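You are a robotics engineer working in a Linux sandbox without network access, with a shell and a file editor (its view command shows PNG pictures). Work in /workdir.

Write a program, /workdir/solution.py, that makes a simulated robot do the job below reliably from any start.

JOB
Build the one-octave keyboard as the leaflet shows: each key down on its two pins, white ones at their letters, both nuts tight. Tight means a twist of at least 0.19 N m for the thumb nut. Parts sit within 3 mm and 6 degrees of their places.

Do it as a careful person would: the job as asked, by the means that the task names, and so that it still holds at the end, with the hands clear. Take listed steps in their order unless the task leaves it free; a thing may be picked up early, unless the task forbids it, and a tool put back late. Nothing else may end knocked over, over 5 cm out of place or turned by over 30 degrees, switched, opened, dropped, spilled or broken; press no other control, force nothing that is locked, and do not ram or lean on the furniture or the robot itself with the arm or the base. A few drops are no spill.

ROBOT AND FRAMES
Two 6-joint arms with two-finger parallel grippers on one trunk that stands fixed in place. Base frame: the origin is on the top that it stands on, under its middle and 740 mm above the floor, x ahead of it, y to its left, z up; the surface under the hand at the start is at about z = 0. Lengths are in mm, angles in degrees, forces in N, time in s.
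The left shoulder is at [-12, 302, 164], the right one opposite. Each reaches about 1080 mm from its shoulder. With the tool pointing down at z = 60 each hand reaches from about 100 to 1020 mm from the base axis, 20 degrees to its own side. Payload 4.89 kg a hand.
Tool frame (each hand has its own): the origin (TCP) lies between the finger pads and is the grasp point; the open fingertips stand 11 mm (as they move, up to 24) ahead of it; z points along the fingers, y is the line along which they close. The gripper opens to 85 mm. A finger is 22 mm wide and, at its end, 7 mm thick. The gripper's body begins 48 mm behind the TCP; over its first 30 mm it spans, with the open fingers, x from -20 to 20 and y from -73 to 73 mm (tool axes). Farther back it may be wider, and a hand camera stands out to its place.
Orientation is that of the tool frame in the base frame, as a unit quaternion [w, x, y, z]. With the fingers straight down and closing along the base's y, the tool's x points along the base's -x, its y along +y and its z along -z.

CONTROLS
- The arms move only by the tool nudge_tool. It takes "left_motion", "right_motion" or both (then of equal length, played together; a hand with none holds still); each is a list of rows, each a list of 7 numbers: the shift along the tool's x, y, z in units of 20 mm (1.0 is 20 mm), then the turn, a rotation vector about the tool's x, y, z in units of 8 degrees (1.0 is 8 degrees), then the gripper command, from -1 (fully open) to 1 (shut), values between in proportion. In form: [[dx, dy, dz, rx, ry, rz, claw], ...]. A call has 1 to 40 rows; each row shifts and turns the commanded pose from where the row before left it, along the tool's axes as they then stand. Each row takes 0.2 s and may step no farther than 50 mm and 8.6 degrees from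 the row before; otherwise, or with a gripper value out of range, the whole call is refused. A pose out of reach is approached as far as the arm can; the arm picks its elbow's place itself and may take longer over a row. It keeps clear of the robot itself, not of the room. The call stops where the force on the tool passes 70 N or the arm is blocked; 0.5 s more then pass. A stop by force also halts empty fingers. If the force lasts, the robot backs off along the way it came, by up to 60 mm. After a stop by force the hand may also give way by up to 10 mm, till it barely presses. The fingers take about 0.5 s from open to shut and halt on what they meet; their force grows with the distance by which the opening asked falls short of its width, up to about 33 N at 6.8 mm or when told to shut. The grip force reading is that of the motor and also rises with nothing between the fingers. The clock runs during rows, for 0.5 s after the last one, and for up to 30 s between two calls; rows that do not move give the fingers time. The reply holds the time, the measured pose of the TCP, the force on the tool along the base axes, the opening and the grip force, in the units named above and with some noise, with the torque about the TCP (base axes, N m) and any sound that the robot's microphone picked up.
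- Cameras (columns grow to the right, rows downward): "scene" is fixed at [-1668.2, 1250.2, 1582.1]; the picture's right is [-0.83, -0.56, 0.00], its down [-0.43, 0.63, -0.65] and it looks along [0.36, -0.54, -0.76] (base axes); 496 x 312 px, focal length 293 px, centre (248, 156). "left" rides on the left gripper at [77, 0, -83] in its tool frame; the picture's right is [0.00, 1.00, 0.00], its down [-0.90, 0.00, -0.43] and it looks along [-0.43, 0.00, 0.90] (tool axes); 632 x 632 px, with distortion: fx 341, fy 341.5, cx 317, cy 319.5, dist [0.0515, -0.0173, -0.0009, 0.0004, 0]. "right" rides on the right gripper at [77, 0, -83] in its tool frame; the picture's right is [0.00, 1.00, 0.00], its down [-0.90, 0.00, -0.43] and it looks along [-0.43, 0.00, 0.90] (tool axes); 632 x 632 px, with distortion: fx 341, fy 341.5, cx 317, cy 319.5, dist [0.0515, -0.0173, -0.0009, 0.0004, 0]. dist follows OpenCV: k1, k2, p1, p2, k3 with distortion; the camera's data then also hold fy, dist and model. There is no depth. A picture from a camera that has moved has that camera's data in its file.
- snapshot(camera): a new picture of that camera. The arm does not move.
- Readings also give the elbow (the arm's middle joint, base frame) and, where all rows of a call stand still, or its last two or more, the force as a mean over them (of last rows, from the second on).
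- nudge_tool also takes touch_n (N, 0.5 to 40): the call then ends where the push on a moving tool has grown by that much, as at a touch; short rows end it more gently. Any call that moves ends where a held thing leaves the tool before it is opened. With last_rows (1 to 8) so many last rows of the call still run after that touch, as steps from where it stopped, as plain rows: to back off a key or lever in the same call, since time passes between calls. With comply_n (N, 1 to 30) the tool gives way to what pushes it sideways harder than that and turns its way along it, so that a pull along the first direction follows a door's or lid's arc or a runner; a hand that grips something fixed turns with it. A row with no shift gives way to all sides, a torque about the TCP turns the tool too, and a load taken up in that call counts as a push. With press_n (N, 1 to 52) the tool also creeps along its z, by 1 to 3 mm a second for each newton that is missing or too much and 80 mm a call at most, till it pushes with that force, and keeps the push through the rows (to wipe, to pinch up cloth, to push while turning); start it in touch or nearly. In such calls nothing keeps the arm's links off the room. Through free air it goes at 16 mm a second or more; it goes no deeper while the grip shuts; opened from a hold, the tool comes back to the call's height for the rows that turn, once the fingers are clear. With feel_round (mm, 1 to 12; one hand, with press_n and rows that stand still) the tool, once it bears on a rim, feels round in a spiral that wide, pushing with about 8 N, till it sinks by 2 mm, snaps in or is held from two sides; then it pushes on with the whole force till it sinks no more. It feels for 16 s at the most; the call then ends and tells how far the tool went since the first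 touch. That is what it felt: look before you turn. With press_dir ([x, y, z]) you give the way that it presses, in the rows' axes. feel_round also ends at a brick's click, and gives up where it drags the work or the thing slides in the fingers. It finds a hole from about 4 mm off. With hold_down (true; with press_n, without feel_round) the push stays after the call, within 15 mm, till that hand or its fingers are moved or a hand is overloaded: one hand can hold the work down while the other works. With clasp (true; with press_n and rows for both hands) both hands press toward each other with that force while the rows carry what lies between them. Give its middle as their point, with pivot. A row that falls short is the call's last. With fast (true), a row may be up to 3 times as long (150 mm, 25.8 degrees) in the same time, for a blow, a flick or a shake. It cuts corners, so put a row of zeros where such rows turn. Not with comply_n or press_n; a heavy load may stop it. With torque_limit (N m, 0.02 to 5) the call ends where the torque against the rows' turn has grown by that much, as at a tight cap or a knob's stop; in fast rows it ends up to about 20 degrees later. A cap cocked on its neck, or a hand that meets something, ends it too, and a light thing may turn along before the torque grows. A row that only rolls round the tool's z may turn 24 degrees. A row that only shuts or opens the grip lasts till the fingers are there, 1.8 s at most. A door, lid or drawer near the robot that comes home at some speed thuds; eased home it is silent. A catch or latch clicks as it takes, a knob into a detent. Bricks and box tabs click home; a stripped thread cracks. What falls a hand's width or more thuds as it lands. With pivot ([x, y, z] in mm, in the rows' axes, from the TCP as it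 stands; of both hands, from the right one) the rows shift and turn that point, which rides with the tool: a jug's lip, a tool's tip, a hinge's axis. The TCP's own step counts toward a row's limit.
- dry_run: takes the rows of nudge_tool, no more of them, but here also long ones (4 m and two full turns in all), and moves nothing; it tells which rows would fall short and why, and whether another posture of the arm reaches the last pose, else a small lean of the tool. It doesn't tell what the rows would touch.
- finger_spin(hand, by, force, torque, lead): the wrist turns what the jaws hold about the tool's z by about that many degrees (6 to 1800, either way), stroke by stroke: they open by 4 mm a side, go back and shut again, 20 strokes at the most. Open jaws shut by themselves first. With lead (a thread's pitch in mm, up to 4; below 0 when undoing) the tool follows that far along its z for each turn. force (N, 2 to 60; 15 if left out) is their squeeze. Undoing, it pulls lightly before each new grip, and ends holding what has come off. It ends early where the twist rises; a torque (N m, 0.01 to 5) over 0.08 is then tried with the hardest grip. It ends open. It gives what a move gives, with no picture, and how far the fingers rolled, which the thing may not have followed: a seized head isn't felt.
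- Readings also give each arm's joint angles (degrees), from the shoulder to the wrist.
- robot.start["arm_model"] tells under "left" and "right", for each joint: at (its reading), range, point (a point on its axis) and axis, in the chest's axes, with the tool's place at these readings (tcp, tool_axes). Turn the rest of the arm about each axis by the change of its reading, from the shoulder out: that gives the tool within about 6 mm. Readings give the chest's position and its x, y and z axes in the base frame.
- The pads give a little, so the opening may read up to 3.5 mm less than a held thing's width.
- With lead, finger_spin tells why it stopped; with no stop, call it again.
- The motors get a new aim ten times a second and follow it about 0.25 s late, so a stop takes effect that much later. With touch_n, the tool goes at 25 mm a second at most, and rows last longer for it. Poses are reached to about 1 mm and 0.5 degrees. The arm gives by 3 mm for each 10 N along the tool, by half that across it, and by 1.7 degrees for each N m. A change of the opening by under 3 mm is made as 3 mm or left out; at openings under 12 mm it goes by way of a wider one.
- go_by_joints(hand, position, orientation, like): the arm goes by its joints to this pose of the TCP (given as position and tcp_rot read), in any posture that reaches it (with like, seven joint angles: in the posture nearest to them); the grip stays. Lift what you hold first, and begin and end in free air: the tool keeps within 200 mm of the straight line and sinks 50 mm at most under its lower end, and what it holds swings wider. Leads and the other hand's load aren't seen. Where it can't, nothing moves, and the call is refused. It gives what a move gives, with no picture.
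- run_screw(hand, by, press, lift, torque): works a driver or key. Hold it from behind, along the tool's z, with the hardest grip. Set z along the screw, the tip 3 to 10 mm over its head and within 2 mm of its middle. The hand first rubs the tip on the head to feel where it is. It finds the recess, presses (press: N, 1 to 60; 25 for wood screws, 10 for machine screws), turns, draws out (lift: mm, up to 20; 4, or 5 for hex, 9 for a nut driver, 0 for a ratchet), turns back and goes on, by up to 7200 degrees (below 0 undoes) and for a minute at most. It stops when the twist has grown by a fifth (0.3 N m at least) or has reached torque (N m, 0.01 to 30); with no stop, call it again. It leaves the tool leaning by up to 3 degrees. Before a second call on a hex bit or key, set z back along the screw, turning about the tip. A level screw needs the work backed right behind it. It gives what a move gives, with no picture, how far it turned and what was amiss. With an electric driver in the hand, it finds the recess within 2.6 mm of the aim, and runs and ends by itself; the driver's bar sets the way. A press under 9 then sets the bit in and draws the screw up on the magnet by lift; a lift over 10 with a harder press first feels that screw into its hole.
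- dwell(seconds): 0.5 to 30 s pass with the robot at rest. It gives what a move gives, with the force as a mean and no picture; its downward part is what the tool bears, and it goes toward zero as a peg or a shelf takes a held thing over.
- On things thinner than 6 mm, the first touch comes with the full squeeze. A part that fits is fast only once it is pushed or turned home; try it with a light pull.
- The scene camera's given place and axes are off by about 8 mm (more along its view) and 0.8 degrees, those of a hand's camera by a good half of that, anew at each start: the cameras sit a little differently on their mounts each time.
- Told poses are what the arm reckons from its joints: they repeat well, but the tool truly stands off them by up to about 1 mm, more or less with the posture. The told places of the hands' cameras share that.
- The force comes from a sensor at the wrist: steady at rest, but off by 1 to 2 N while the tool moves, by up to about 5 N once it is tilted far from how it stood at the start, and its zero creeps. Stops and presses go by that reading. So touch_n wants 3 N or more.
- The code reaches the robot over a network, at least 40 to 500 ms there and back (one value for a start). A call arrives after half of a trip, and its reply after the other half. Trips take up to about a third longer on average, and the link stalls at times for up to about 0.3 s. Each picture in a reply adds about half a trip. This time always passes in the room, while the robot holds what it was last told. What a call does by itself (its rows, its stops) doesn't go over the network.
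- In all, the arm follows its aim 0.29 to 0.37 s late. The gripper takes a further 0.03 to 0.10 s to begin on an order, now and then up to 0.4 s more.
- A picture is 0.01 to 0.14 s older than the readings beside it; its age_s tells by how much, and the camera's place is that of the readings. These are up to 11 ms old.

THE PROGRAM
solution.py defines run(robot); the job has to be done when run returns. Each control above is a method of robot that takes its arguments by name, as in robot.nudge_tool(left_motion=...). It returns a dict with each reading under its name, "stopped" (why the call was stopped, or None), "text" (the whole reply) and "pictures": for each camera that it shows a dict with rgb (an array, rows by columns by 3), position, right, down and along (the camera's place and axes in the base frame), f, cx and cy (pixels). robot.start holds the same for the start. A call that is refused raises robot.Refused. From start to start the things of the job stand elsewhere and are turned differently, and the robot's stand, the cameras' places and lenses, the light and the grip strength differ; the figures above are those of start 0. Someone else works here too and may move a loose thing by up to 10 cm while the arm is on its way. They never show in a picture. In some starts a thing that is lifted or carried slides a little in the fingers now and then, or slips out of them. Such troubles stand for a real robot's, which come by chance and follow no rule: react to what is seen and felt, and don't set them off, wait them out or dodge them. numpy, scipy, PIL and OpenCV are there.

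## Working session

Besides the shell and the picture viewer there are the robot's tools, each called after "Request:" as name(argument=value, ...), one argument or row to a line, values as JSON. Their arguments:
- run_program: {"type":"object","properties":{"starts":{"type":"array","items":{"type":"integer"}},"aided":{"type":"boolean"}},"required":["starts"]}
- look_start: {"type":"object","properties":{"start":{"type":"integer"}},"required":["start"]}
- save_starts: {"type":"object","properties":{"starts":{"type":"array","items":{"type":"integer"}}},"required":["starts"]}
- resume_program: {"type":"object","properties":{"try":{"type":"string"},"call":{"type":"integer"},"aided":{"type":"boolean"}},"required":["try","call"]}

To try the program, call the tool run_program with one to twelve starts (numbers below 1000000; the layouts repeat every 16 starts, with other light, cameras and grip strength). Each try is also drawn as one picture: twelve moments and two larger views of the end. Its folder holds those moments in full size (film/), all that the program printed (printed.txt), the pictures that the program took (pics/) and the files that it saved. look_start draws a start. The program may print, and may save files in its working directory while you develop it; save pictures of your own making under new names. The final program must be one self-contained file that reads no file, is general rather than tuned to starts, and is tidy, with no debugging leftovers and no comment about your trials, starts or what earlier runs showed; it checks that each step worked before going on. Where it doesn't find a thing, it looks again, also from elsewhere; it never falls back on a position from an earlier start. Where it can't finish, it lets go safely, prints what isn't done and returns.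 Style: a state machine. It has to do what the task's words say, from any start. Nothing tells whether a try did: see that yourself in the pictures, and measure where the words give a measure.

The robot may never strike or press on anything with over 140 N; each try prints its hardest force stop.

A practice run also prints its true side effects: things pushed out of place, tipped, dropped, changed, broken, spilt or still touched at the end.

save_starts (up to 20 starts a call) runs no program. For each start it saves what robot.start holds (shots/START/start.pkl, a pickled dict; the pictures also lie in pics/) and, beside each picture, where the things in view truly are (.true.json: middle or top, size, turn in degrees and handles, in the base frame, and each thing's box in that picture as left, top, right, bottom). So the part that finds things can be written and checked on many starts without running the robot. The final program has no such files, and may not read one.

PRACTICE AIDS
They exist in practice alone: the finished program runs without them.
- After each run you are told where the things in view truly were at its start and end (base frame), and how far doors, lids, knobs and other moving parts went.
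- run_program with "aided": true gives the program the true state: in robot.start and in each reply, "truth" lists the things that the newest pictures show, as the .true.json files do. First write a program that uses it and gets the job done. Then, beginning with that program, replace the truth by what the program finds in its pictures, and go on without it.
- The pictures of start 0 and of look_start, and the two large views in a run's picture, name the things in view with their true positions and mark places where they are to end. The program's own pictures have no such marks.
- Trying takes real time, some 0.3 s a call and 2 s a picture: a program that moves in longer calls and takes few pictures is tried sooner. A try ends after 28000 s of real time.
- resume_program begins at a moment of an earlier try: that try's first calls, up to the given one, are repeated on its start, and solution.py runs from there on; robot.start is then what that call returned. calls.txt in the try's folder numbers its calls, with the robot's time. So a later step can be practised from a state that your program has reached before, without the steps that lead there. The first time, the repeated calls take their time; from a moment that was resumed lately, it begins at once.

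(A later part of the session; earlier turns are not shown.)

```bash
cd /workdir; cat src/c_vision.py
```

```text
# ---------------------------------------------------------------- vision

# How freely a fit may shift and turn a thing.
ON_TABLE = (30, 30, 0.01, 0.01, 0.01, 10)
NUDGED = (2, 2, 1, 0.3, 0.3, 0.5)
IN_HAND = (2, 1.5, 0.01, 0.01, 0.01, 0.3)
SLIDING = (2, 1.5, 2, 0.01, 2, 0.3)
SEATED = (1.5, 1.5, 8, 1, 4, 1)
FREE = (10, 10, 10, 10, 5, 5)


def sample(image, pixels):
    flat = np.asarray(pixels, np.float32).reshape(-1, pixels.shape[-2], 2)
    values = cv2.remap(image, flat, None, cv2.INTER_LINEAR, borderMode=cv2.BORDER_REPLICATE)
    return values.reshape(pixels.shape[:-1] + image.shape[2:])


class View:
    """A hand camera's picture, freed of distortion. The mount corrects the camera's told place."""

    def __init__(self, picture, tool, opening, mount):
        self.lens = np.array([[picture["f"], 0, picture["cx"]],
                              [0, picture.get("fy", picture["f"]), picture["cy"]], [0, 0, 1.0]])
        raw = np.asarray(picture["rgb"], np.float32)
        size = raw.shape[1::-1]
        maps = cv2.initUndistortRectifyMap(self.lens, np.array(picture.get("dist", [0] * 5), float), None,
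                                           self.lens, size, cv2.CV_32FC1)
        self.rgb = cv2.GaussianBlur(cv2.remap(raw, *maps, cv2.INTER_CUBIC), (0, 0), 0.6).clip(0, 255)
        self.log = np.log(self.rgb + 10)
        self.told = pose(*picture["position"])
        self.told[:3, :3] = Rotation.from_matrix(np.c_[picture["right"], picture["down"], picture["along"]]).as_matrix()
        self.tool, self.mount = tool, mount
        covered = cv2.remap(np.zeros(raw.shape[:2], np.uint8), *maps, cv2.INTER_NEAREST, borderValue=1)
        slices = finger_slices(round(opening))
        for side, pair in itertools.product((1, -1), zip(slices, slices[1:])):
            pixels = self.project(apply(tool, np.vstack(pair) * (1, side, 1)))
            cv2.fillConvexPoly(covered, cv2.convexHull(pixels.round().astype(np.int32)), 1)
        self.free = 1.0 - cv2.dilate(covered, np.ones((7, 7))).astype(np.float32)
        self.free[[0, -1]] = self.free[:, [0, -1]] = 0

    @property
    def camera(self):
        return self.told @ self.mount

    def project(self, points):
        local = apply(inv(self.camera), points)
        return local[..., :2] / np.maximum(local[..., 2:], 1.0) * self.lens.diagonal()[:2] + self.lens[:2, 2]

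    def on_level(self, pixels, z):
        """The points at height z that these pixels show."""
        camera = self.camera
        rays = np.c_[pixels, np.ones(len(pixels))] @ (camera[:3, :3] @ inv(self.lens)).T
        return camera[:3, 3] + rays * ((z - camera[2, 3]) / np.minimum(rays[:, 2], -0.05))[:, None]

    def shows(self, points, things=()):
        """Which points are in the picture, with neither the fingers nor these things before them."""
        seen = sample(self.free, self.project(points)) > 0.99
        for thing in things:
            to_thing = inv(thing.pose)
            eye = apply(to_thing, self.camera[:3, 3])
            rays = apply(to_thing, points) - eye + 1e-9
            cuts = (thing.shape.boxes.reshape(-1, 3, 2) - eye[:, None]) / rays[:, None, :, None]
            enter, leave = cuts.min(3).max(2), cuts.max(3).min(2)
            seen &= ~((enter < leave) & (enter < 1 - 2.0 / norm(rays, axis=1, keepdims=True))).any(1)
        return seen


class Match:
    """Where a picture has edges within reach (pixels) of those of a thing."""

    def __init__(self, view, thing, others, reach):
        shape, self.view = thing.shape, view
        eye = apply(inv(thing.pose), view.camera[:3, 3])
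        top, foot = (((p - eye) * shape.outward).sum(1) / ((eye - p) * shape.face).sum(1) for p in (shape.points, shape.feet))
        points = np.where((foot > top)[:, None], shape.feet, shape.points)
        facing = ((eye - points) * shape.face).sum(1) > 0.25 * norm(eye - points, axis=1)
        seen = facing & view.shows(apply(thing.pose, points + 0.8 * shape.outward), [thing, *others])
        self.points, self.edge, self.crosswise = points[seen], shape.edge[seen], shape.crosswise[seen]
        self.share = seen.sum() / max(facing.sum(), 1)
        if not seen.any():
            self.found, self.offset = np.zeros(0, bool), np.zeros(0)
            return
        tangent, tone = np.cross(shape.face, shape.outward)[seen], shape.tone[seen]
        if thing.aloft:
            tone = tone * (tone != PALE).any(1, keepdims=True)
        pixels = view.project(apply(thing.pose, self.points))
        along = view.project(apply(thing.pose, self.points + 0.1 * tangent)) - pixels
        along /= norm(along, axis=1, keepdims=True)
        self.normal = np.c_[-along[:, 1], along[:, 0]]
        steps = np.arange(-reach - 2, reach + 2.01, 0.5)
        across = pixels[:, None] + self.normal[:, None] * steps[:, None]
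        colours = sum(sample(view.rgb, across + k * along[:, None]) for k in (-0.8, 0, 0.8)) / 3
        inner, outer, steps = colours[:, :-4], colours[:, 4:], steps[2:-2]
        change = np.log((inner + 10) / (outer + 10))
        signed = (change * tone[:, None]).sum(2)
        right_way = np.where(tone.any(1)[:, None], signed, norm(change, axis=2) / 2) > 0.04
        strength = norm(inner - outer, axis=2) * right_way * (sample(view.free, across[:, 2:-2]) > 0.5)
        best = np.argmax(strength * np.exp(-0.7 * (steps / reach) ** 2), axis=1)
        peak = strength[np.arange(len(best)), best]
        weight = (strength - 0.6 * peak[:, None]).clip(0) * (abs(steps - steps[best, None]) <= 1.5)
        self.offset = (weight * steps).sum(1) / np.maximum(weight.sum(1), 1e-6)
        self.pixels = pixels + self.normal * self.offset[:, None]
        self.found = peak > 6

    def equations(self, place):
        """The misfits in pixels, and how they change with a step of the thing and of the mount."""
        view, points, normal = self.view, self.points[self.found], self.normal[self.found]
        relative = inv(view.camera) @ place
        local = apply(relative, points)
        misfit = ((view.project(apply(place, points)) - self.pixels[self.found]) * normal).sum(1)
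        slope = normal * view.lens.diagonal()[:2] / local[:, 2:]
        slope = np.c_[slope, -(slope * local[:, :2]).sum(1) / local[:, 2]]
        turned = slope @ relative[:3, :3]
        return misfit, np.c_[turned, np.radians(np.cross(points, turned)), -slope, -np.radians(np.cross(local, slope))]


def fit(views, thing, others=(), freedom=ON_TABLE, reaches=(6, 4, 2.5, 2), calibrate=False):
    """Moves a thing onto its edges in the views; with calibrate, their camera's mount as well."""
    start, mount = thing.pose, views[0].mount
    prior = np.r_[freedom, (8, 8, 10, 1, 1, 1) if calibrate else np.full(6, 1e-4)] ** -2.0
    for reach in reaches:
        matches = [m for m in (Match(view, thing, others, reach) for view in views) if m.found.any()]
        for _ in range(4 if matches else 0):
            misfit, slopes = (np.concatenate(part) for part in zip(*(m.equations(thing.pose) for m in matches)))
            weighted = slopes.T / (1 + (misfit / max(0.5, reach / 3)) ** 2) ** 2
            moved = np.r_[to_step(inv(start) @ thing.pose), to_step(mount) * calibrate]
            step = -np.linalg.solve(weighted @ slopes + np.diag(prior), weighted @ misfit + prior * moved)
            thing.pose = thing.pose @ from_step(step[:6])
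            if calibrate:
                mount[:] = mount @ from_step(step[6:])
    return support(views, thing, others)


def support(views, thing, others=()):
    """How well a thing's edges, along and across it, show where it is thought to be (0 to 1); their share in view."""
    matches = [Match(view, thing, others, 2.5) for view in views]
    crosswise = np.concatenate([m.crosswise for m in matches])
    hit = np.concatenate([m.found & (abs(m.offset) < 1.3) for m in matches])
    if len(hit) < 6:
        return 0.0, 0.0
    across, along = ((hit[some].sum() + hit.mean()) / (some.sum() + 1) for some in (crosswise, ~crosswise))
    return np.sqrt(across * along), max(m.share for m in matches)


def dark_spots(view, radius, count, channels=np.eye(3)):
    """Pixels of round spots of about this radius (mm) that are dark in one of these channels, the plainest first."""
    sigma = max(1.0, 0.75 * radius * view.lens[0, 0] / (view.camera[2, 3] - 15))
    smooth = cv2.GaussianBlur(view.log @ np.float32(channels).T, (0, 0), sigma)
    xx, yy, xy = (cv2.Sobel(smooth, cv2.CV_32F, *order) / 4 for order in ((2, 0), (0, 2), (1, 1)))
    depth = np.atleast_3d((xx + yy) / 2 - np.hypot((xx - yy) / 2, xy)).max(2) * sigma ** 2 * view.free
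    rows, columns = np.nonzero((depth > 0.025) & (depth == cv2.dilate(depth, np.ones((7, 7)))))
    return np.c_[columns, rows][np.argsort(-depth[rows, columns])[:count]].astype(float)


def guesses(view, kind, pixels, least):
    """Poses of a kind of thing that put one of its dark spots at a pixel and match the picture, best first."""
    shape = SHAPES[kind]
    keep = np.flatnonzero(shape.tone.any(1) & (shape.tone != DARK).any(1))
    keep = keep[::1 + len(keep) // 70]
    probes = np.vstack([shape.points[keep] + s * 3 * shape.outward[keep] for s in (-1, 1)])
    yaws = np.arange(0, 360, 1.5)
    result = []
    for spot in shape.spots:
        turned = np.array([apply(pose(yaw=yaw), probes - spot) for yaw in yaws])
        for point in view.on_level(pixels, spot[2]):
            where = view.project(turned + point)
            colour, free = sample(view.log, where), sample(view.free, where)
            change = ((colour[:, :len(keep)] - colour[:, len(keep):]) * shape.tone[keep]).sum(2)
            seen = free[:, :len(keep)] * free[:, len(keep):]
            score = ((change / 0.15).clip(-1, 1) * seen).sum(1) / np.maximum(seen.sum(1), 0.6 * len(keep))
            for turn in (0, 180):
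                best = np.argmax(score * (abs(wrap(yaws - yaws[score.argmax()] - turn)) < 5))
                if score[best] > least:
                    result.append((score[best], pose(*point, yaws[best]) @ pose(*-spot)))
    return [place for _, place in sorted(result, key=lambda pair: -pair[0])]


def colours(view, place, rows):
    """The logarithms of the colours at these points of a thing; not numbers where they are hidden."""
    points = apply(place, rows[:, 0])
    seen = view.shows(points)
    return sample(view.log, view.project(points))[seen] if seen.mean() > 0.25 else np.full((1, 3), np.nan)


def looks_like_nut(view, place):
    top, around = (colours(view, place, ring(0, 0, 13, radius, ANY)) for radius in (8, 19))
    return top[:, 0].std() < 0.12 and norm(np.median(top, 0) - np.median(around, 0)) > 0.1


def kind_of_key(view, place):
    """The note of the key whose tail has this pose, "sharp", "key" if that can't be seen, None if it is no key."""
    tail, neck, cap = (np.median(colours(view, place, line((x0, 0), (x1, 0), z, ANY)), 0)
                       for x0, x1, z in ((5, 120, 16), (-60, -15, 18), (-60, -15, 27)))
    if cap[0] < tail[0] - 1.0 and neck[0] < tail[0] - 1.0:
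        return "sharp"
    if min(neck @ (1, 0, -1), cap @ (1, 0, -1)) > tail @ (1, 0, -1) - 0.05 and cap[0] > tail[0] - 0.5:
        return None
    if not view.shows(apply(place, [(x, y, 18) for x in (-126, -95) for y in (-12, 12)])).all():
        return "key"
    costs = {}
    for note in NOTES:
        disc, ivory = (np.exp(colours(view, place, ring(x, HEAD_Y[note] - TAIL_Y[note], 18, radius, ANY)))
                       for x, radius in ((DISC_X, 6), (DISC_X + 20, 5)))
        hue, saturation, _ = cv2.cvtColor(np.float32([[disc.mean(0) / np.median(ivory, 0)]]), cv2.COLOR_RGB2HSV)[0, 0]
        match = Match(view, Thing(SHAPES[note], place), (), 2.5)
        head = (match.found & (abs(match.offset) < 1.5))[match.edge < 2]
        if len(head) > 5 and np.log(np.median(ivory, 0)) @ (1, 0, -1) < tail @ (1, 0, -1) - 0.05 and saturation > 0.08:
            costs[note] = abs(wrap(hue - DISC_HUE[note])) / 25 + 2.5 * (1 - head.mean())
    if costs and min(costs.values()) < 2.0:
        return min(costs, key=costs.get)
    return "sharp" if support([view], Thing(SHAPES["sharp"], place))[0] > 0.75 and cap[0] < tail[0] else "key"


def find_frame(view):
    """The key frame as one picture shows it, and how well."""
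    best, best_quality = None, 0.0
    for place in guesses(view, "frame", dark_spots(view, 5, 25), 0.4)[:14]:
        frame = Thing(SHAPES["frame"], place)
        quality, share = fit([view], frame, freedom=(30, 30, 8, 1, 1, 10), reaches=(10, 6, 4, 2.5, 2))
        if share > 0.55 and quality > best_quality:
            best, best_quality = Thing(frame.shape, pose(*frame.pose[:2, 3], 0, yaw_of(frame.pose))), quality
    return best, best_quality


def overlap(a, b):
    """Whether two things claim the same place."""
    return any((two.gaps(apply(one.pose, (one.shape.boxes[:, ::2] + one.shape.boxes[:, 1::2]) / 2)) < 1).any()
               for one, two in ((a, b), (b, a)))


def find_parts(view, others):
    """The parts that lie upright on the table."""
    pixels = dark_spots(view, 2.8, 60)
    found = []
    for kind in ("key", "felt rail", "stop rail", "nut"):
        if kind == "nut":
            places = [pose(*point[:2]) for point in view.on_level(pixels, 13)]
            places = [place for place in places if looks_like_nut(view, place)]
        else:
            places = guesses(view, kind, pixels, 0.55)
        for place in places[:24]:
            part = Thing(SHAPES[kind], place)
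            if fit([view], part, others, reaches=(4, 2.5))[0] < 0.6:
                continue
            if kind == "key":
                part.shape = SHAPES.get(kind_of_key(view, part.pose))
            if part.shape is None or (kind == "nut" and not looks_like_nut(view, part.pose)):
                continue
            quality, share = fit([view], part, others, reaches=(2.5, 2))
            if quality > (0.9 if kind == "nut" else 0.7) and share > 0.45 and part.middle[0] < LEAFLET_X + 80:
                found.append((quality + 0.2 * share - 0.2 * (part.kind == "key"), part))
    parts = []
    for _, part in sorted(found, key=lambda pair: -pair[0]):
        if not any(overlap(part, other) for other in [*parts, *others]):
            parts.append(part)
    return parts


def merged(view, known, others):
    """The parts on the table after a new picture. A known one stays unless the picture speaks against it."""
    parts = find_parts(view, others)
    for old in known:
        rivals = [new for new in parts if overlap(new, old)]
        quality, share = fit([view], Thing(old.shape, old.pose), others, reaches=(4, 2.5))
        bars = [support([view], new, others)[0] - 0.1 + 0.4 * ((old.kind == "key") - (new.kind == "key")) for new in rivals]
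        if quality > max([0.45, *bars]) or (share < 0.6 and not rivals):
            parts = [new for new in parts if new not in rivals] + [old]
    return parts


def lies_flat(views, part, others):
    """Whether the views agree that a part lies upright on the table."""
    free = Thing(part.shape, part.pose)
    quality, _ = fit(views, free, others, FREE)
    return quality > 0.7 and abs(free.middle[2] - part.middle[2]) < 2.5 and free.pose[2, 2] > 0.995


def quick_scores(views, shape, places):
    """How well a shape's edges across it and along it show in the views, for many poses at once."""
    keep = np.concatenate([some[::1 + len(some) // 70] for some in map(np.flatnonzero, (shape.crosswise, ~shape.crosswise))])
    points, outward, face, tone = (np.float32(rows[keep]) for rows in (shape.points, shape.outward, shape.face, shape.tone))
    sorts, scores = np.float32([shape.crosswise[keep], ~shape.crosswise[keep]]).T, []
    for batch in np.array_split(np.float32(places), 1 + len(places) // 1000):
        turns = batch[:, :3, :3].transpose(0, 2, 1)
        inner, outer = ((points + side * 2.2 * outward) @ turns + batch[:, None, :3, 3] for side in (-1, 1))
        total = count = 0
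        for view in views:
            rays = np.float32(view.camera[:3, 3]) - inner
            facing = np.einsum("ijk,ijk->ij", rays, face @ turns) > 0.25 * norm(rays[:, :1], axis=2)
            pixels = view.project(inner), view.project(outer)
            change = sample(view.log, pixels[0]) - sample(view.log, pixels[1])
            change = np.where(tone.any(1), np.einsum("ijk,jk->ij", change, tone), abs(change) @ np.float32([0.3] * 3) - 0.05)
            seen = facing * sample(view.free, pixels[0]) * sample(view.free, pixels[1])
            total, count = total + ((change / 0.15).clip(-0.3, 1) * seen) @ sorts, count + (0.7 * seen + 0.3 * facing) @ sorts
        scores.append(total / (count + 1))
    return np.concatenate(scores)


def distinct(places, scores, count):
    """The best poses, leaving out those close to a better one."""
    chosen = []
    for place in places[np.argsort(-scores.sum(1))[:100 * count]]:
        if len(chosen) < count and all(apart(place, other) > 7 or norm(place[:3, :3] - other[:3, :3]) > 0.5 for other in chosen):
            chosen.append(place)
    return chosen


def find_near(views, thing, others, xs, ys, yaws):
    """Moves a thing to where it shows best, among these shifts and turns. Returns how well it does."""
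    places = thing.pose @ np.array([pose(x, y, 0, yaw) for x in xs for y in ys for yaw in yaws])
    found = [Thing(thing.shape, place) for place in [thing.pose, *distinct(places, quick_scores(views, thing.shape, places), 5)]]
    qualities = [fit(views, candidate, others, reaches=(8, 5, 3, 2))[0] for candidate in found]
    thing.pose = found[np.argmax(qualities)].pose
    return max(qualities)


def clearances(points, things):
    """The distances of points from the table and these things."""
    return np.min([points[:, 2], *(thing.gaps(points) for thing in things)], 0)


def long_edges(views, others):
    """Long straight edges that the views agree on and that belong to no known thing: poses with x along them."""
    heights, shares = np.arange(2.0, 112, 2), np.linspace(0.05, 0.95, 10)[:, None]
    first, second = np.nonzero(abs(heights - heights[:, None]) < 70)
    found = []
    for view in views:
        grey = (view.log @ np.float32([0, 25, 25]) - 100).clip(0, 255).astype(np.uint8)
        segments = cv2.createLineSegmentDetector().detect(grey)[0].reshape(-1, 2, 2)
        segments = segments[(sample(view.free, segments[:, :1] * (1 - shares) + segments[:, 1:] * shares) > 0.5).mean(1) > 0.75]
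        for segment in sorted(segments, key=lambda ends: -norm(ends[1] - ends[0]))[:60]:
            starts, stops = np.array([view.on_level(segment, z) for z in heights]).transpose(1, 0, 2)
            points = np.float32(starts[first, None] * (1 - shares) + stops[second, None] * shares)
            way = points[:, -1] - points[:, 0]
            length = norm(way, axis=1)
            if length[0] < 40 or points[0, :, 0].min() > LEAFLET_X + 20:
                continue
            across = 1.6 * np.float32([-way[0, 1], way[0, 0], 0]) / length[0]
            flanks = [np.concatenate([sample(v.log, v.project(points + side * across)) for side in (-1, 1)], 2)
                      for v in views]
            flanks = np.array(flanks).reshape(len(views), *points.shape[:2], 2, 3)
            contrast = (flanks[..., 0, :] - flanks[..., 1, :]).mean(3)
            seen = np.array([sample(v.free, v.project(points)) for v in views])
            strength = ((abs(contrast) / 0.25).clip(0, 1) * seen).sum(2) / (seen.sum(2) + 1)
            unlike = (abs(flanks - flanks[views.index(view)]).mean(4).min(3).clip(0, 0.5) * seen).sum(2) / (seen.sum(2) + 1)
            score = (strength - unlike).mean(0) * (abs(way[:, 2]) < 0.5 * length)
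            for _ in range(3):
                best = score.argmax()
                if np.median(clearances(points[best], others)) > 2:
                    x, y, z = way[best] / length[best]
                    found.append((score[best] + min(length[best], 150) / 1000,
                                  pose(*points[best].mean(0), *np.degrees([np.arctan2(y, x), -np.arcsin(z)]))))
                score *= abs(first - first[best]) + abs(second - second[best]) > 5
    lines = []
    for _, place in sorted(found, key=lambda pair: -pair[0]):
        if all(norm(apply(inv(other) @ place, [(-30, 0, 0), (30, 0, 0)])[:, 1:], axis=1).max() > 3 for other in lines):
            lines.append(place)
    return lines


def bar_guesses(views, shape, others):
    """The likeliest poses of a key or rail that lies anyhow."""
    x0, x1, y0, y1, z0, z1 = shape.boxes[0]
    turns = np.array([pose(0, 0, 0, yaw, 0, roll) @ pose(-(x0 + x1) / 2, -y, -z)
                      for roll in range(0, 360, 12) for yaw in (0, 180) for y in (y0, y1) for z in (z0, z1)])
    places = (np.array([np.eye(4), *long_edges(views, others)[:70]])[:, None] @ turns).reshape(-1, 4, 4)
    places = places[clearances(places[:, :3] @ (*Thing(shape, np.eye(4)).core, 1), others) > 3]
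    places = places[np.argsort(-quick_scores(views, shape, places)[:, 1])[:300]]
    places = (places[:, None] @ np.array([pose(x) for x in np.arange(-110, 111, 3.0)])).reshape(-1, 4, 4)
    return distinct(places, quick_scores(views, shape, places), 24)


def nut_guesses(views, others):
    """Nuts, either way up or on their rim, that rest on something where a view has a spot of brass."""
    nuts = []
    for view, (roll, yaws) in itertools.product(views, ((0, [0]), (180, [0]), (90, range(0, 360, 12)))):
        shape = rolled("nut", roll)
        offsets = np.array([pose(x, y, 0, yaw) for x in (-3, 0, 3) for y in (-3, 0, 3) for yaw in yaws])
        for pixel in dark_spots(view, 10, 7, [np.negative(BRASS)]):
            feet = np.vstack([view.on_level([pixel], z + shape.middle[2]) for z in range(0, 84, 4)]) - (0, 0, shape.middle[2])
            resting = (abs(clearances(feet, others) - 1) < 2.5) & (feet[:, 0] < LEAFLET_X + 20)
            if resting.any():
                places = np.concatenate([pose(*foot) @ offsets for foot in feet[resting]])
                nuts += [Thing(shape, place) for place in distinct(places, quick_scores(views, shape, places), 1 + 2 * (roll == 90))]
    return nuts


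def sunk(part, others):
    """How deep a part would be in the table or in other things."""
    hull = part.shape.hull
    return -clearances(apply(part.pose, np.vstack([hull, hull * (1, 0, 0) + (0, 0, 8)])), others).min()


def as_it_lies(part):
    """The part in the shape that has its upper face on top."""
    kind = part.kind
    if kind != "nut":
        roll = max((0, 90, 180, 270), key=lambda roll: (part.pose @ pose(roll=-roll))[2, 2])
        part = Thing(rolled(kind, roll), part.pose @ inv(rolled(kind, roll).turn))
    if kind == "stop rail" and part.shape.roll == 180:     # it is the same either way up
        part.shape = SHAPES[kind]
    if (part.shape.roll == 0 or kind == "nut") and part.pose[2, 2] > 0.995 and abs(part.middle[2] - part.shape.middle[2]) < 2.5:
        part.pose = pose(*part.middle[:2], 0, yaw_of(part.pose)) @ pose(*-part.shape.middle[:2])
    return part


def find_stray(views, kind, others, hints):
    """A part that lies anyhow among the known things, or None."""
    shape = SHAPES[kind] if kind == "nut" else all_round(kind)
    guessed = nut_guesses(views, others) if kind == "nut" else [Thing(shape, place) for place in bar_guesses(views, shape, others)]
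    best, best_score = None, 0.8 if kind == "nut" else 0.55
    for part in [Thing(shape, place) for place in hints] + guessed:
        quality, share = fit(views, part, others, FREE)
        score = quality - 0.05 * max(0, sunk(part, others) - (6 if kind == "nut" else 2.5)) - 0.3 * (1 - share)
        if score > best_score and all(other.gaps([part.core])[0] > 3 for other in others if other.kind != "frame"):
            best, best_score = part, score
    return best and as_it_lies(best)


def find_closely(view, part, others):
    """Moves a part to where a close view shows it, and a nut the right way up. Returns how well it shows."""
    flat_nuts = rolled("nut", 0), rolled("nut", 180)
    if part.astray and part.shape not in flat_nuts:
        return fit([view], part, others, reaches=(6, 4, 2.5))[0]
    found = [Thing(shape, part.pose) for shape in (flat_nuts if part.kind == "nut" else [part.shape])]
    qualities = [find_near([view], thing, others, range(-12, 13, 2), range(-6, 7, 2), (-3, 0, 3)) for thing in found]
    best = found[np.argmax(qualities)]
    part.shape, part.pose = best.shape, best.pose
    return max(qualities)


def find_in_hand(view, held, others=()):
    """Moves a held part to where it is seen between the fingers. Returns how well it shows there."""
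    pad = view.tool @ pose(z=14)
    slides = [pose(pitch=pitch) for pitch in (0, -5, 5, -11, 11, -17, 17)] + [pose(x) for x in (-8, 8)]
    slid = [Thing(held.shape, pad @ slide @ inv(pad) @ held.pose, True) for slide in slides]
    quality, _ = fit([view], held, others, IN_HAND, (10, 5, 3))
    for part in slid if held.kind != "nut" else ():
        better, _ = fit([view], part, others, SLIDING, (10, 7, 5, 3, 2.5))
        if better > quality + 0.09:
            held.pose, quality = part.pose, better
    return quality
```

```bash
cd /workdir; cat src/d_arm.py
```

```text
# ---------------------------------------------------------------- arms

CARRY_Z = 105.0     # hands and loads travel with their lowest point this high, over the studs and nuts
SLIDE_Z = (20.0, 38.0)     # or this high, over the parts on the table, to get out from under the robot's shoulders
LOOK_OPENING = 30.0
HAND_BODY = np.array([(x, y, z) for x, wide, z in ((100, 30, -62), (100, 30, -115), (-68, 30, -62), (-68, 30, -115),
                                                   (0, 63, -110)) for y in (-wide, wide)])


class Trouble(Exception):
    """A step did not work as meant."""


@lru_cache(maxsize=None)
def hand_points(opening):
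    slices = finger_slices(opening)
    finger = np.vstack([a + (b - a) * t for a, b in zip(slices, slices[1:]) for t in (0, 0.33, 0.67)] + [slices[-1]])
    tip = np.vstack([slices[0], (slices[0, ::2] + slices[0, 1::2]) / 2])
    finger = np.vstack([finger, finger[finger[:, 0] > 0] * (0, 1, 1), tip, tip * (0.5, 1, 1), tip[-1:] * (0, 1, 1)])
    return np.vstack([finger, finger * (1, -1, 1), HAND_BODY])


def raised(place, by):
    return pose(z=by) @ place


def rod_gaps(rods, points):
    """The distances of points from some rods with round ends (two points and a radius each)."""
    along, offsets = rods[:, 3:6] - rods[:, :3], points[:, None] - rods[:, :3]
    share = (np.einsum("ijk,jk->ij", offsets, along) / (along * along).sum(1)).clip(0, 1)
    return (norm(offsets - share[..., None] * along, axis=2) - rods[:, 6]).min(1)


def halting(corners):
    """A path through these poses that halts at each."""
    return [step for before, corner in zip(corners, corners[1:]) if apart(before, corner) > 0.1 for step in (corner, None)]


class Arm:
    def __init__(self, rig, name):
        self.rig, self.name = rig, name
        self.side = 1 if name == "left" else -1
        self.base = np.add(rig.readings["arm_model"][name]["point"][0], rig.readings["chest position"])
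        self.mount = np.eye(4)
        self.opening = min(self.width, 85.0)
        self.aim = self.tool     # the commanded pose, as far as it is known
        self.load = None     # the held thing, with its pose in the tool frame

    @property
    def tool(self):
        w, x, y, z = self.rig.readings[self.name + "_tcp_rot"]
        result = pose(*self.rig.readings[self.name + "_position"])
        result[:3, :3] = Rotation.from_quat([x, y, z, w]).as_matrix()
        return result

    @property
    def width(self):
        return self.rig.readings[self.name + "_gripper_width"]

    def posture(self, tool):
        """The links as rods, and the turns of the first and last joints, for a tool pose; None if out of reach."""
        wrist = apply(tool, (0, 0, -242))
        out = (wrist - self.base)[:2]
        if norm(out) < 150:
            return None
        heading = np.arctan2(out[1], out[0]) + self.side * np.arcsin(134 / norm(out))
        radial, up = np.array([np.cos(heading), np.sin(heading), 0]), np.array([0, 0, 1.0])
        inward = self.side * np.array([radial[1], -radial[0], 0])
        ahead = self.side * np.cross(inward, tool[:3, 2])
        if norm(ahead) < 0.35:     # the wrist would flip
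            return None
        ahead /= norm(ahead)
        forearm_end = wrist - 100 * ahead - 127 * inward
        reach = np.array([radial, up]) @ (forearm_end - self.base)
        span = norm(reach)
        if not 145 < span < 800:
            return None
        rise = np.arctan2(reach[1], reach[0]) + np.arccos((425 ** 2 + span ** 2 - 392 ** 2) / (2 * 425 * span))
        elbow = self.base + 425 * (np.cos(rise) * radial + np.sin(rise) * up)
        links = [(self.base - 165 * up, self.base - 150 * up, 75), (self.base - 130 * up, self.base + 15 * up, 65),
                 (self.base, self.base + 145 * inward, 62), (self.base + 138 * inward, elbow + 138 * inward, 46),
                 (elbow + 152 * inward, elbow - 20 * inward, 62), (elbow, forearm_end, 44),
                 (forearm_end - 12 * inward, wrist - 100 * ahead, 54), (wrist - 112 * ahead, wrist, 52),
                 (wrist, apply(tool, (0, 0, -112)), 48)]
        roll = np.degrees(np.arctan2(np.cross(ahead, tool[:3, 0]) @ tool[:3, 2], -ahead @ tool[:3, 0]))
        return np.array([(*a, *b, radius) for a, b, radius in links]), np.degrees(heading), roll

    def points(self, tool, load=None):
        """Points on the hand and its load."""
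        local = hand_points(round(load.shape.width if load else self.opening))
        return apply(tool, np.vstack([local, apply(load.pose, load.shape.hull)]) if load else local)

    def lifted(self, tool, load=None, height=CARRY_Z):
        """This pose, raised till nothing of the hand and its load is below this height."""
        return raised(tool, max(0.0, height - self.points(tool, load)[:, 2].min()))

    @property
    def claw(self):
        return float(np.clip(1 - self.opening / 42.5, -1, 1))

    def row(self, here, there):
        return [*map(float, to_step(inv(here) @ there) / (20, 20, 20, 8, 8, 8)), self.claw]

    def rows(self, path, step):
        """Rows of nudge_tool through the poses of a path; None in it stands for a short halt."""
        rows, here = [], self.aim
        for goal in path:
            if goal is None:
                rows += [self.row(here, here)] * 2
                continue
            whole = to_step(inv(here) @ goal)
            count = int(max(norm(whole[:3]) / step, norm(whole[3:]) / 8.4)) + 1
            poses = [here @ from_step(whole * i / count) for i in range(count + 1)]
            rows += [self.row(*pair) for pair in zip(poses, poses[1:])]
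            here = goal
        return rows

    def nudge(self, rows, **options):
        return self.rig.call("nudge_tool", **{self.name + "_motion": rows}, **options)["stopped"]

    def move(self, *path, step=None, **options):
        """Follows a path. Returns False if a touch that was asked for ended it."""
        rows = self.rows(path, step or (36.0 if self.load else 48.0))
        if not rows:
            return True
        for first in range(0, len(rows), 40):
            stopped = self.nudge(rows[first:first + 40], **options)
            if stopped or (self.load and not self.holds()):
                log("stopped:", stopped)
                self.aim = self.tool
                if "touch_n" in options and self.holds() == bool(self.load):
                    return False
                raise Trouble(f"the {self.name} arm was stopped or has lost its load")
        goal = [goal for goal in path if goal is not None][-1]
        miss = to_step(inv(goal) @ self.tool)
        short = norm(miss[:3]) > 6 or norm(miss[3:]) > 3
        self.aim = goal @ from_step(miss * (1 if short else 0.5))
        if short:
            raise Trouble(f"the {self.name} arm fell short")
        return True

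    def rub(self, path, force, **options):
        """Presses along the tool while it follows a path, given from where it stands. Returns what ended that."""
        rows = self.rows([step if step is None else self.aim @ step for step in path], 4)
        stopped = self.nudge(rows, press_n=force, **options)
        log("rub", stopped, self.tool[:3, 3], self.rig.readings["text"][-200:] if options else "")
        self.aim = self.tool
        return stopped or ""

    def back_off(self, distance):
        self.move(self.aim @ pose(z=-distance), step=20)

    def settle(self, goal):
        """Comes down onto a pose as closely as the joints allow."""
        for _ in range(3):
            self.move(raised(goal, 5), goal)
            miss = to_step(inv(goal) @ self.tool)
            log("  miss", miss)
            if norm(miss[:2]) < 0.55 and norm(miss[3:]) < 0.3:
                return

    def set_opening(self, opening):
        self.opening = opening
        self.nudge([self.row(self.aim, self.aim)])

    def holds(self):
        return self.load is not None and -4 < self.width - self.load.shape.width < 3

    def grasp(self, shape, grip):
        self.set_opening(0)
        self.load = Thing(shape, inv(grip))
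        log("width", self.width)
        if not self.holds():
            self.let_go()
            raise Trouble("the fingers did not close on the part")

    def let_go(self):
        load, self.load = self.load, None
        self.set_opening(load.shape.opening)

    @property
    def carried(self):
        return Thing(self.load.shape, self.tool @ self.load.pose, aloft=True)

    def see_load(self, view, others):
        """Brings the load's place in the fingers up to date. Returns how well it shows."""
        held = self.carried
        quality = find_in_hand(view, held, others)
        if quality > 0.5:
            self.load.pose = inv(view.tool) @ held.pose
        return quality

    def can_follow(self, path):
        """Asks the robot whether it reaches all of a path."""
        stride = 1 + len(path) // max(1, 38 - sum(goal is None for goal in path))
        poses = [self.aim] + [goal for i, (goal, following) in enumerate(zip(path, [*path[1:], None]))
                              if goal is not None and (following is None or i % stride == 0)]
        try:
            reply = self.rig.robot.dry_run(**{self.name + "_motion": [self.row(*pair) for pair in zip(poses, poses[1:])]})
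        except self.rig.robot.Refused:
            return False
        if "short" in reply["text"]: log("dry", len(poses), reply["text"][:300])
        return "short" not in reply["text"]

    def look(self):
        picture = self.rig.robot.snapshot(camera=self.name)["pictures"][self.name]
        return View(picture, self.tool, self.width, self.mount)


class Rig:
    """The robot with its newest readings, and what keeps its arms clear of the room."""

    MAST = np.array([(0, 0, 0, 5, 0, 30, 42), (-20, 0, 80, -150, 0, 700, 16)], float)

    def __init__(self, robot, things):
        self.robot, self.readings, self.things = robot, robot.start, things
        self.arms = [Arm(self, "right"), Arm(self, "left")]
        # How far the room is known to reach to each side; a wall may stand there.
        self.wall = {arm.side: max(abs(arm.base[1]) + 176, (arm.side * links[:, [1, 4]] + links[:, 6:]).max() + 26)
                     for arm in self.arms for links in [arm.posture(arm.tool)[0]]}

    def call(self, control, **arguments):
        self.readings = getattr(self.robot, control)(**arguments)
        return self.readings

    def other(self, arm):
        return self.arms[arm is self.arms[0]]

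    def make_room(self, things):
        """The room reaches a little beyond the things on the table."""
        for side, thing in itertools.product(self.wall, things):
            self.wall[side] = max(self.wall[side], (side * apply(thing.pose, thing.shape.hull)[:, 1]).max() + 42)

    @staticmethod
    def parking(arm):
        return pose(arm.base[0] + 355, arm.base[1] + 6 * arm.side, 500) @ DOWN

    def gaps(self, arm, tool, load=None, idle=None):
        """Clearances of a tool pose: from what the robot does not heed, from what it does, and from the leaflet."""
        posture, other = arm.posture(tool), self.other(arm)
        if posture is None:
            return -100.0, -100.0, 0.0
        links, _, roll = posture
        points = arm.points(tool, load)
        foreign = np.vstack([self.MAST, other.posture(self.parking(other) if idle is None else idle)[0]])
        near = np.vstack([foreign, links[:4]])
        count = len(points) - (len(load.shape.hull) if load else 0)
        hand, held = np.split(rod_gaps(near, points), [count])
        held -= np.where(points[count:, 2] > 50, 30, 6)
        axes = np.linspace(links[:, :3], links[:, 3:6], 6, axis=1)
        robot = min(hand.min() + 5, *((rod_gaps(rods, axes[some].reshape(-1, 3)) - links[some, 6].repeat(6)).min()
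                                      for rods, some in ((foreign, slice(3, 6)), (near, slice(6, 9)))))
        walls = min(wall - max((side * points[:, 1]).max(), (side * links[3:, [1, 4]] + links[3:, 6:]).max())
                    for side, wall in self.wall.items())
        table = (links[4:, [2, 5]] - links[4:, 6:]).min() - 40
        leaflet = np.maximum(0.79 * (LEAFLET_X + 0.78 * points[:, 2] - points[:, 0]), points[:, 2] - 270).min()
        return min(walls, table, leaflet + 50, 3 * (174 - abs(roll)), *held), robot, leaflet

    def strain(self, arm, tool, load=None, idle=None):
        """Zero for a pose that is well clear, over 1000 for one that must not be taken."""
        room, robot, leaflet = self.gaps(arm, tool, load, idle)
        return (1000 * max(0, 6 - room, -robot) + max(0, 25 - room)
                + 0.2 * max(0, 38 - robot) ** 2 + 0.05 * max(0, 20 - leaflet) ** 2)

    def ascent(self, arm, tool, load=None, idle=None):
        """The corners of the way up to travel height from a pose. Close to the robot it first leads aside."""
        best, least = None, np.inf
        if apart(arm.lifted(tool, load), tool) < 3:
            return [tool]
        for far, angle, height in [(0, 0, 0), *itertools.product((35, 70, 110, 160), range(0, 360, 30), SLIDE_Z)]:
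            if far > least:
                break
            low = arm.lifted(tool, load, height)
            aside = pose(*pose(yaw=angle)[:3, 0] * far) @ low
            top = arm.lifted(aside, load)
            slide = np.linspace(low, aside, 2 + far // 30)
            cost = far + 3 * max(self.strain(arm, step, load, idle) for step in [*slide, *np.linspace(aside, top, 4)[1:]])
            if cost < least and (far == 0 or all(thing.gaps(arm.points(step, load)).min() > 6
                                                 for thing in self.things() for step in slide)):
                best, least = [tool, low, aside, top] if far else [tool, top], cost
        if least > 3000 + 4 * self.strain(arm, tool, load, idle):
            raise Trouble(f"the {arm.name} arm has no free way up")
        return best

    def routes(self, arm, start, goal, load=None, idle=None):
        """Paths between two poses at travel height, the easiest first."""
        postures = [arm.posture(end) for end in (start, goal)]
        if None in postures:
            return
        yaw = yaw_of(start)
        turn = sum(postures[1][1:]) - sum(postures[0][1:])
        turn += wrap(yaw_of(goal) - yaw - turn)
        lean, last_lean = (pose(yaw=-yaw_of(end)) @ pose(*-end[:3, 3]) @ end for end in (start, goal))
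        tilt = to_step(inv(lean) @ last_lean)
        limit = 1000 + 3 * self.strain(arm, start, load, idle)

        def through(*corners):
            path, strain = [], 0.0
            for a, b in zip(corners, corners[1:]):
                count = int(max(norm(b[:3] - a[:3]) / 45, abs(b[3] - a[3]) * (abs(turn) + norm(tilt)) / 8)) + 1
                for x, y, z, share in np.linspace(a, b, count + 1)[1:]:
                    path.append(pose(x, y, z, yaw + share * turn) @ lean @ from_step(share * tilt))
                    strain += self.strain(arm, path[-1], load, idle) + 1
                    if strain > limit:
                        return np.inf, path
                path.append(None)
            return strain, path

        first, last = np.r_[start[:3, 3], 0], np.r_[goal[:3, 3], 1]
        options = [through(first, last)]
        if options[0][0] < len(options[0][1]) + 10 + 2 * self.strain(arm, goal, load, idle):
            yield options.pop()[1]
        for x, y, (a, b) in itertools.product((340, 410, 270, 480), np.linspace(first[1], last[1], 3),
                                              ((0, 1), (0, 0), (1, 1), (0.5, 0.5))):
            via = x, y, (first[2] + last[2]) / 2
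            options.append(through(first, np.r_[via, a], *([np.r_[via, b]] if a != b else []), last))
        yield from (path for strain, path in sorted(options, key=lambda option: option[0])[:3] if strain < limit)

    def way(self, arm, goal, load=None, idle=None, lead=()):
        """A path to a pose that the robot can follow after a leading one: up to travel height, across, and down."""
        here = [step for step in (arm.aim, *lead) if step is not None][-1]
        up, down = (self.ascent(arm, end, load, idle) for end in (here, goal))
        for route in self.routes(arm, up[-1], down[-1], load, idle):
            path = [*lead, *halting(up), *route, *halting(down[::-1])]
            if arm.can_follow(path):
                return path
        raise Trouble(f"the {arm.name} arm has no free way")

    def reaches(self, arm, *goals):
        """Whether an arm can go to these poses in turn."""
        self.park(self.other(arm))
        path = []
        try:
            for goal in goals:
                path = self.way(arm, goal, arm.load, lead=path)
        except Trouble:
            return False
        return True

    def park(self, arm):
        spot, idle = self.parking(arm), self.other(arm).tool
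        if apart(arm.tool, spot) > 10:
            if arm.tool[0, 3] > 480:     # clear of the leaflet
                arm.move(arm.lifted(arm.aim, arm.load, 300))
            arm.move(*self.way(arm, spot, arm.load, idle))

    def travel(self, arm, goal):
        self.park(self.other(arm))
        arm.move(*self.way(arm, goal, arm.load))

    def look_around(self, x, y, z, offsets=((0, 0),), arms=None):
        """Pictures from some offsets round this place, or round the nearest one that a hand comes to with ease."""
        x, options = np.clip(x, 150, LEAFLET_X - 50), []
        shifts = sorted(itertools.product(range(-100, 151, 25), range(-350, 351, 25)), key=norm)
        for (dx, dy), arm in itertools.product(shifts, arms or self.arms):
            tools = [pose(x + dx + ahead, y + dy + left, z) @ DOWN for ahead, left in offsets]
            cost = 0.5 * np.hypot(dx, dy) + 0.05 * norm((x, y, z) - arm.base) + 0.04 * apart(arm.tool, tools[0])
            if len(options) < 20 or cost < options[-1][0]:
                options.append((cost + max(self.strain(arm, tool) for tool in tools), arm, tools))
                options = sorted(options, key=lambda option: option[0])[:20]
        for _, arm, tools in options:
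            if self.reaches(arm, *tools):
                arm.opening, views = LOOK_OPENING, []
                for tool in tools:
                    self.travel(arm, tool)
                    views.append(arm.look())
                return views
        raise Trouble("no hand can look there")
```

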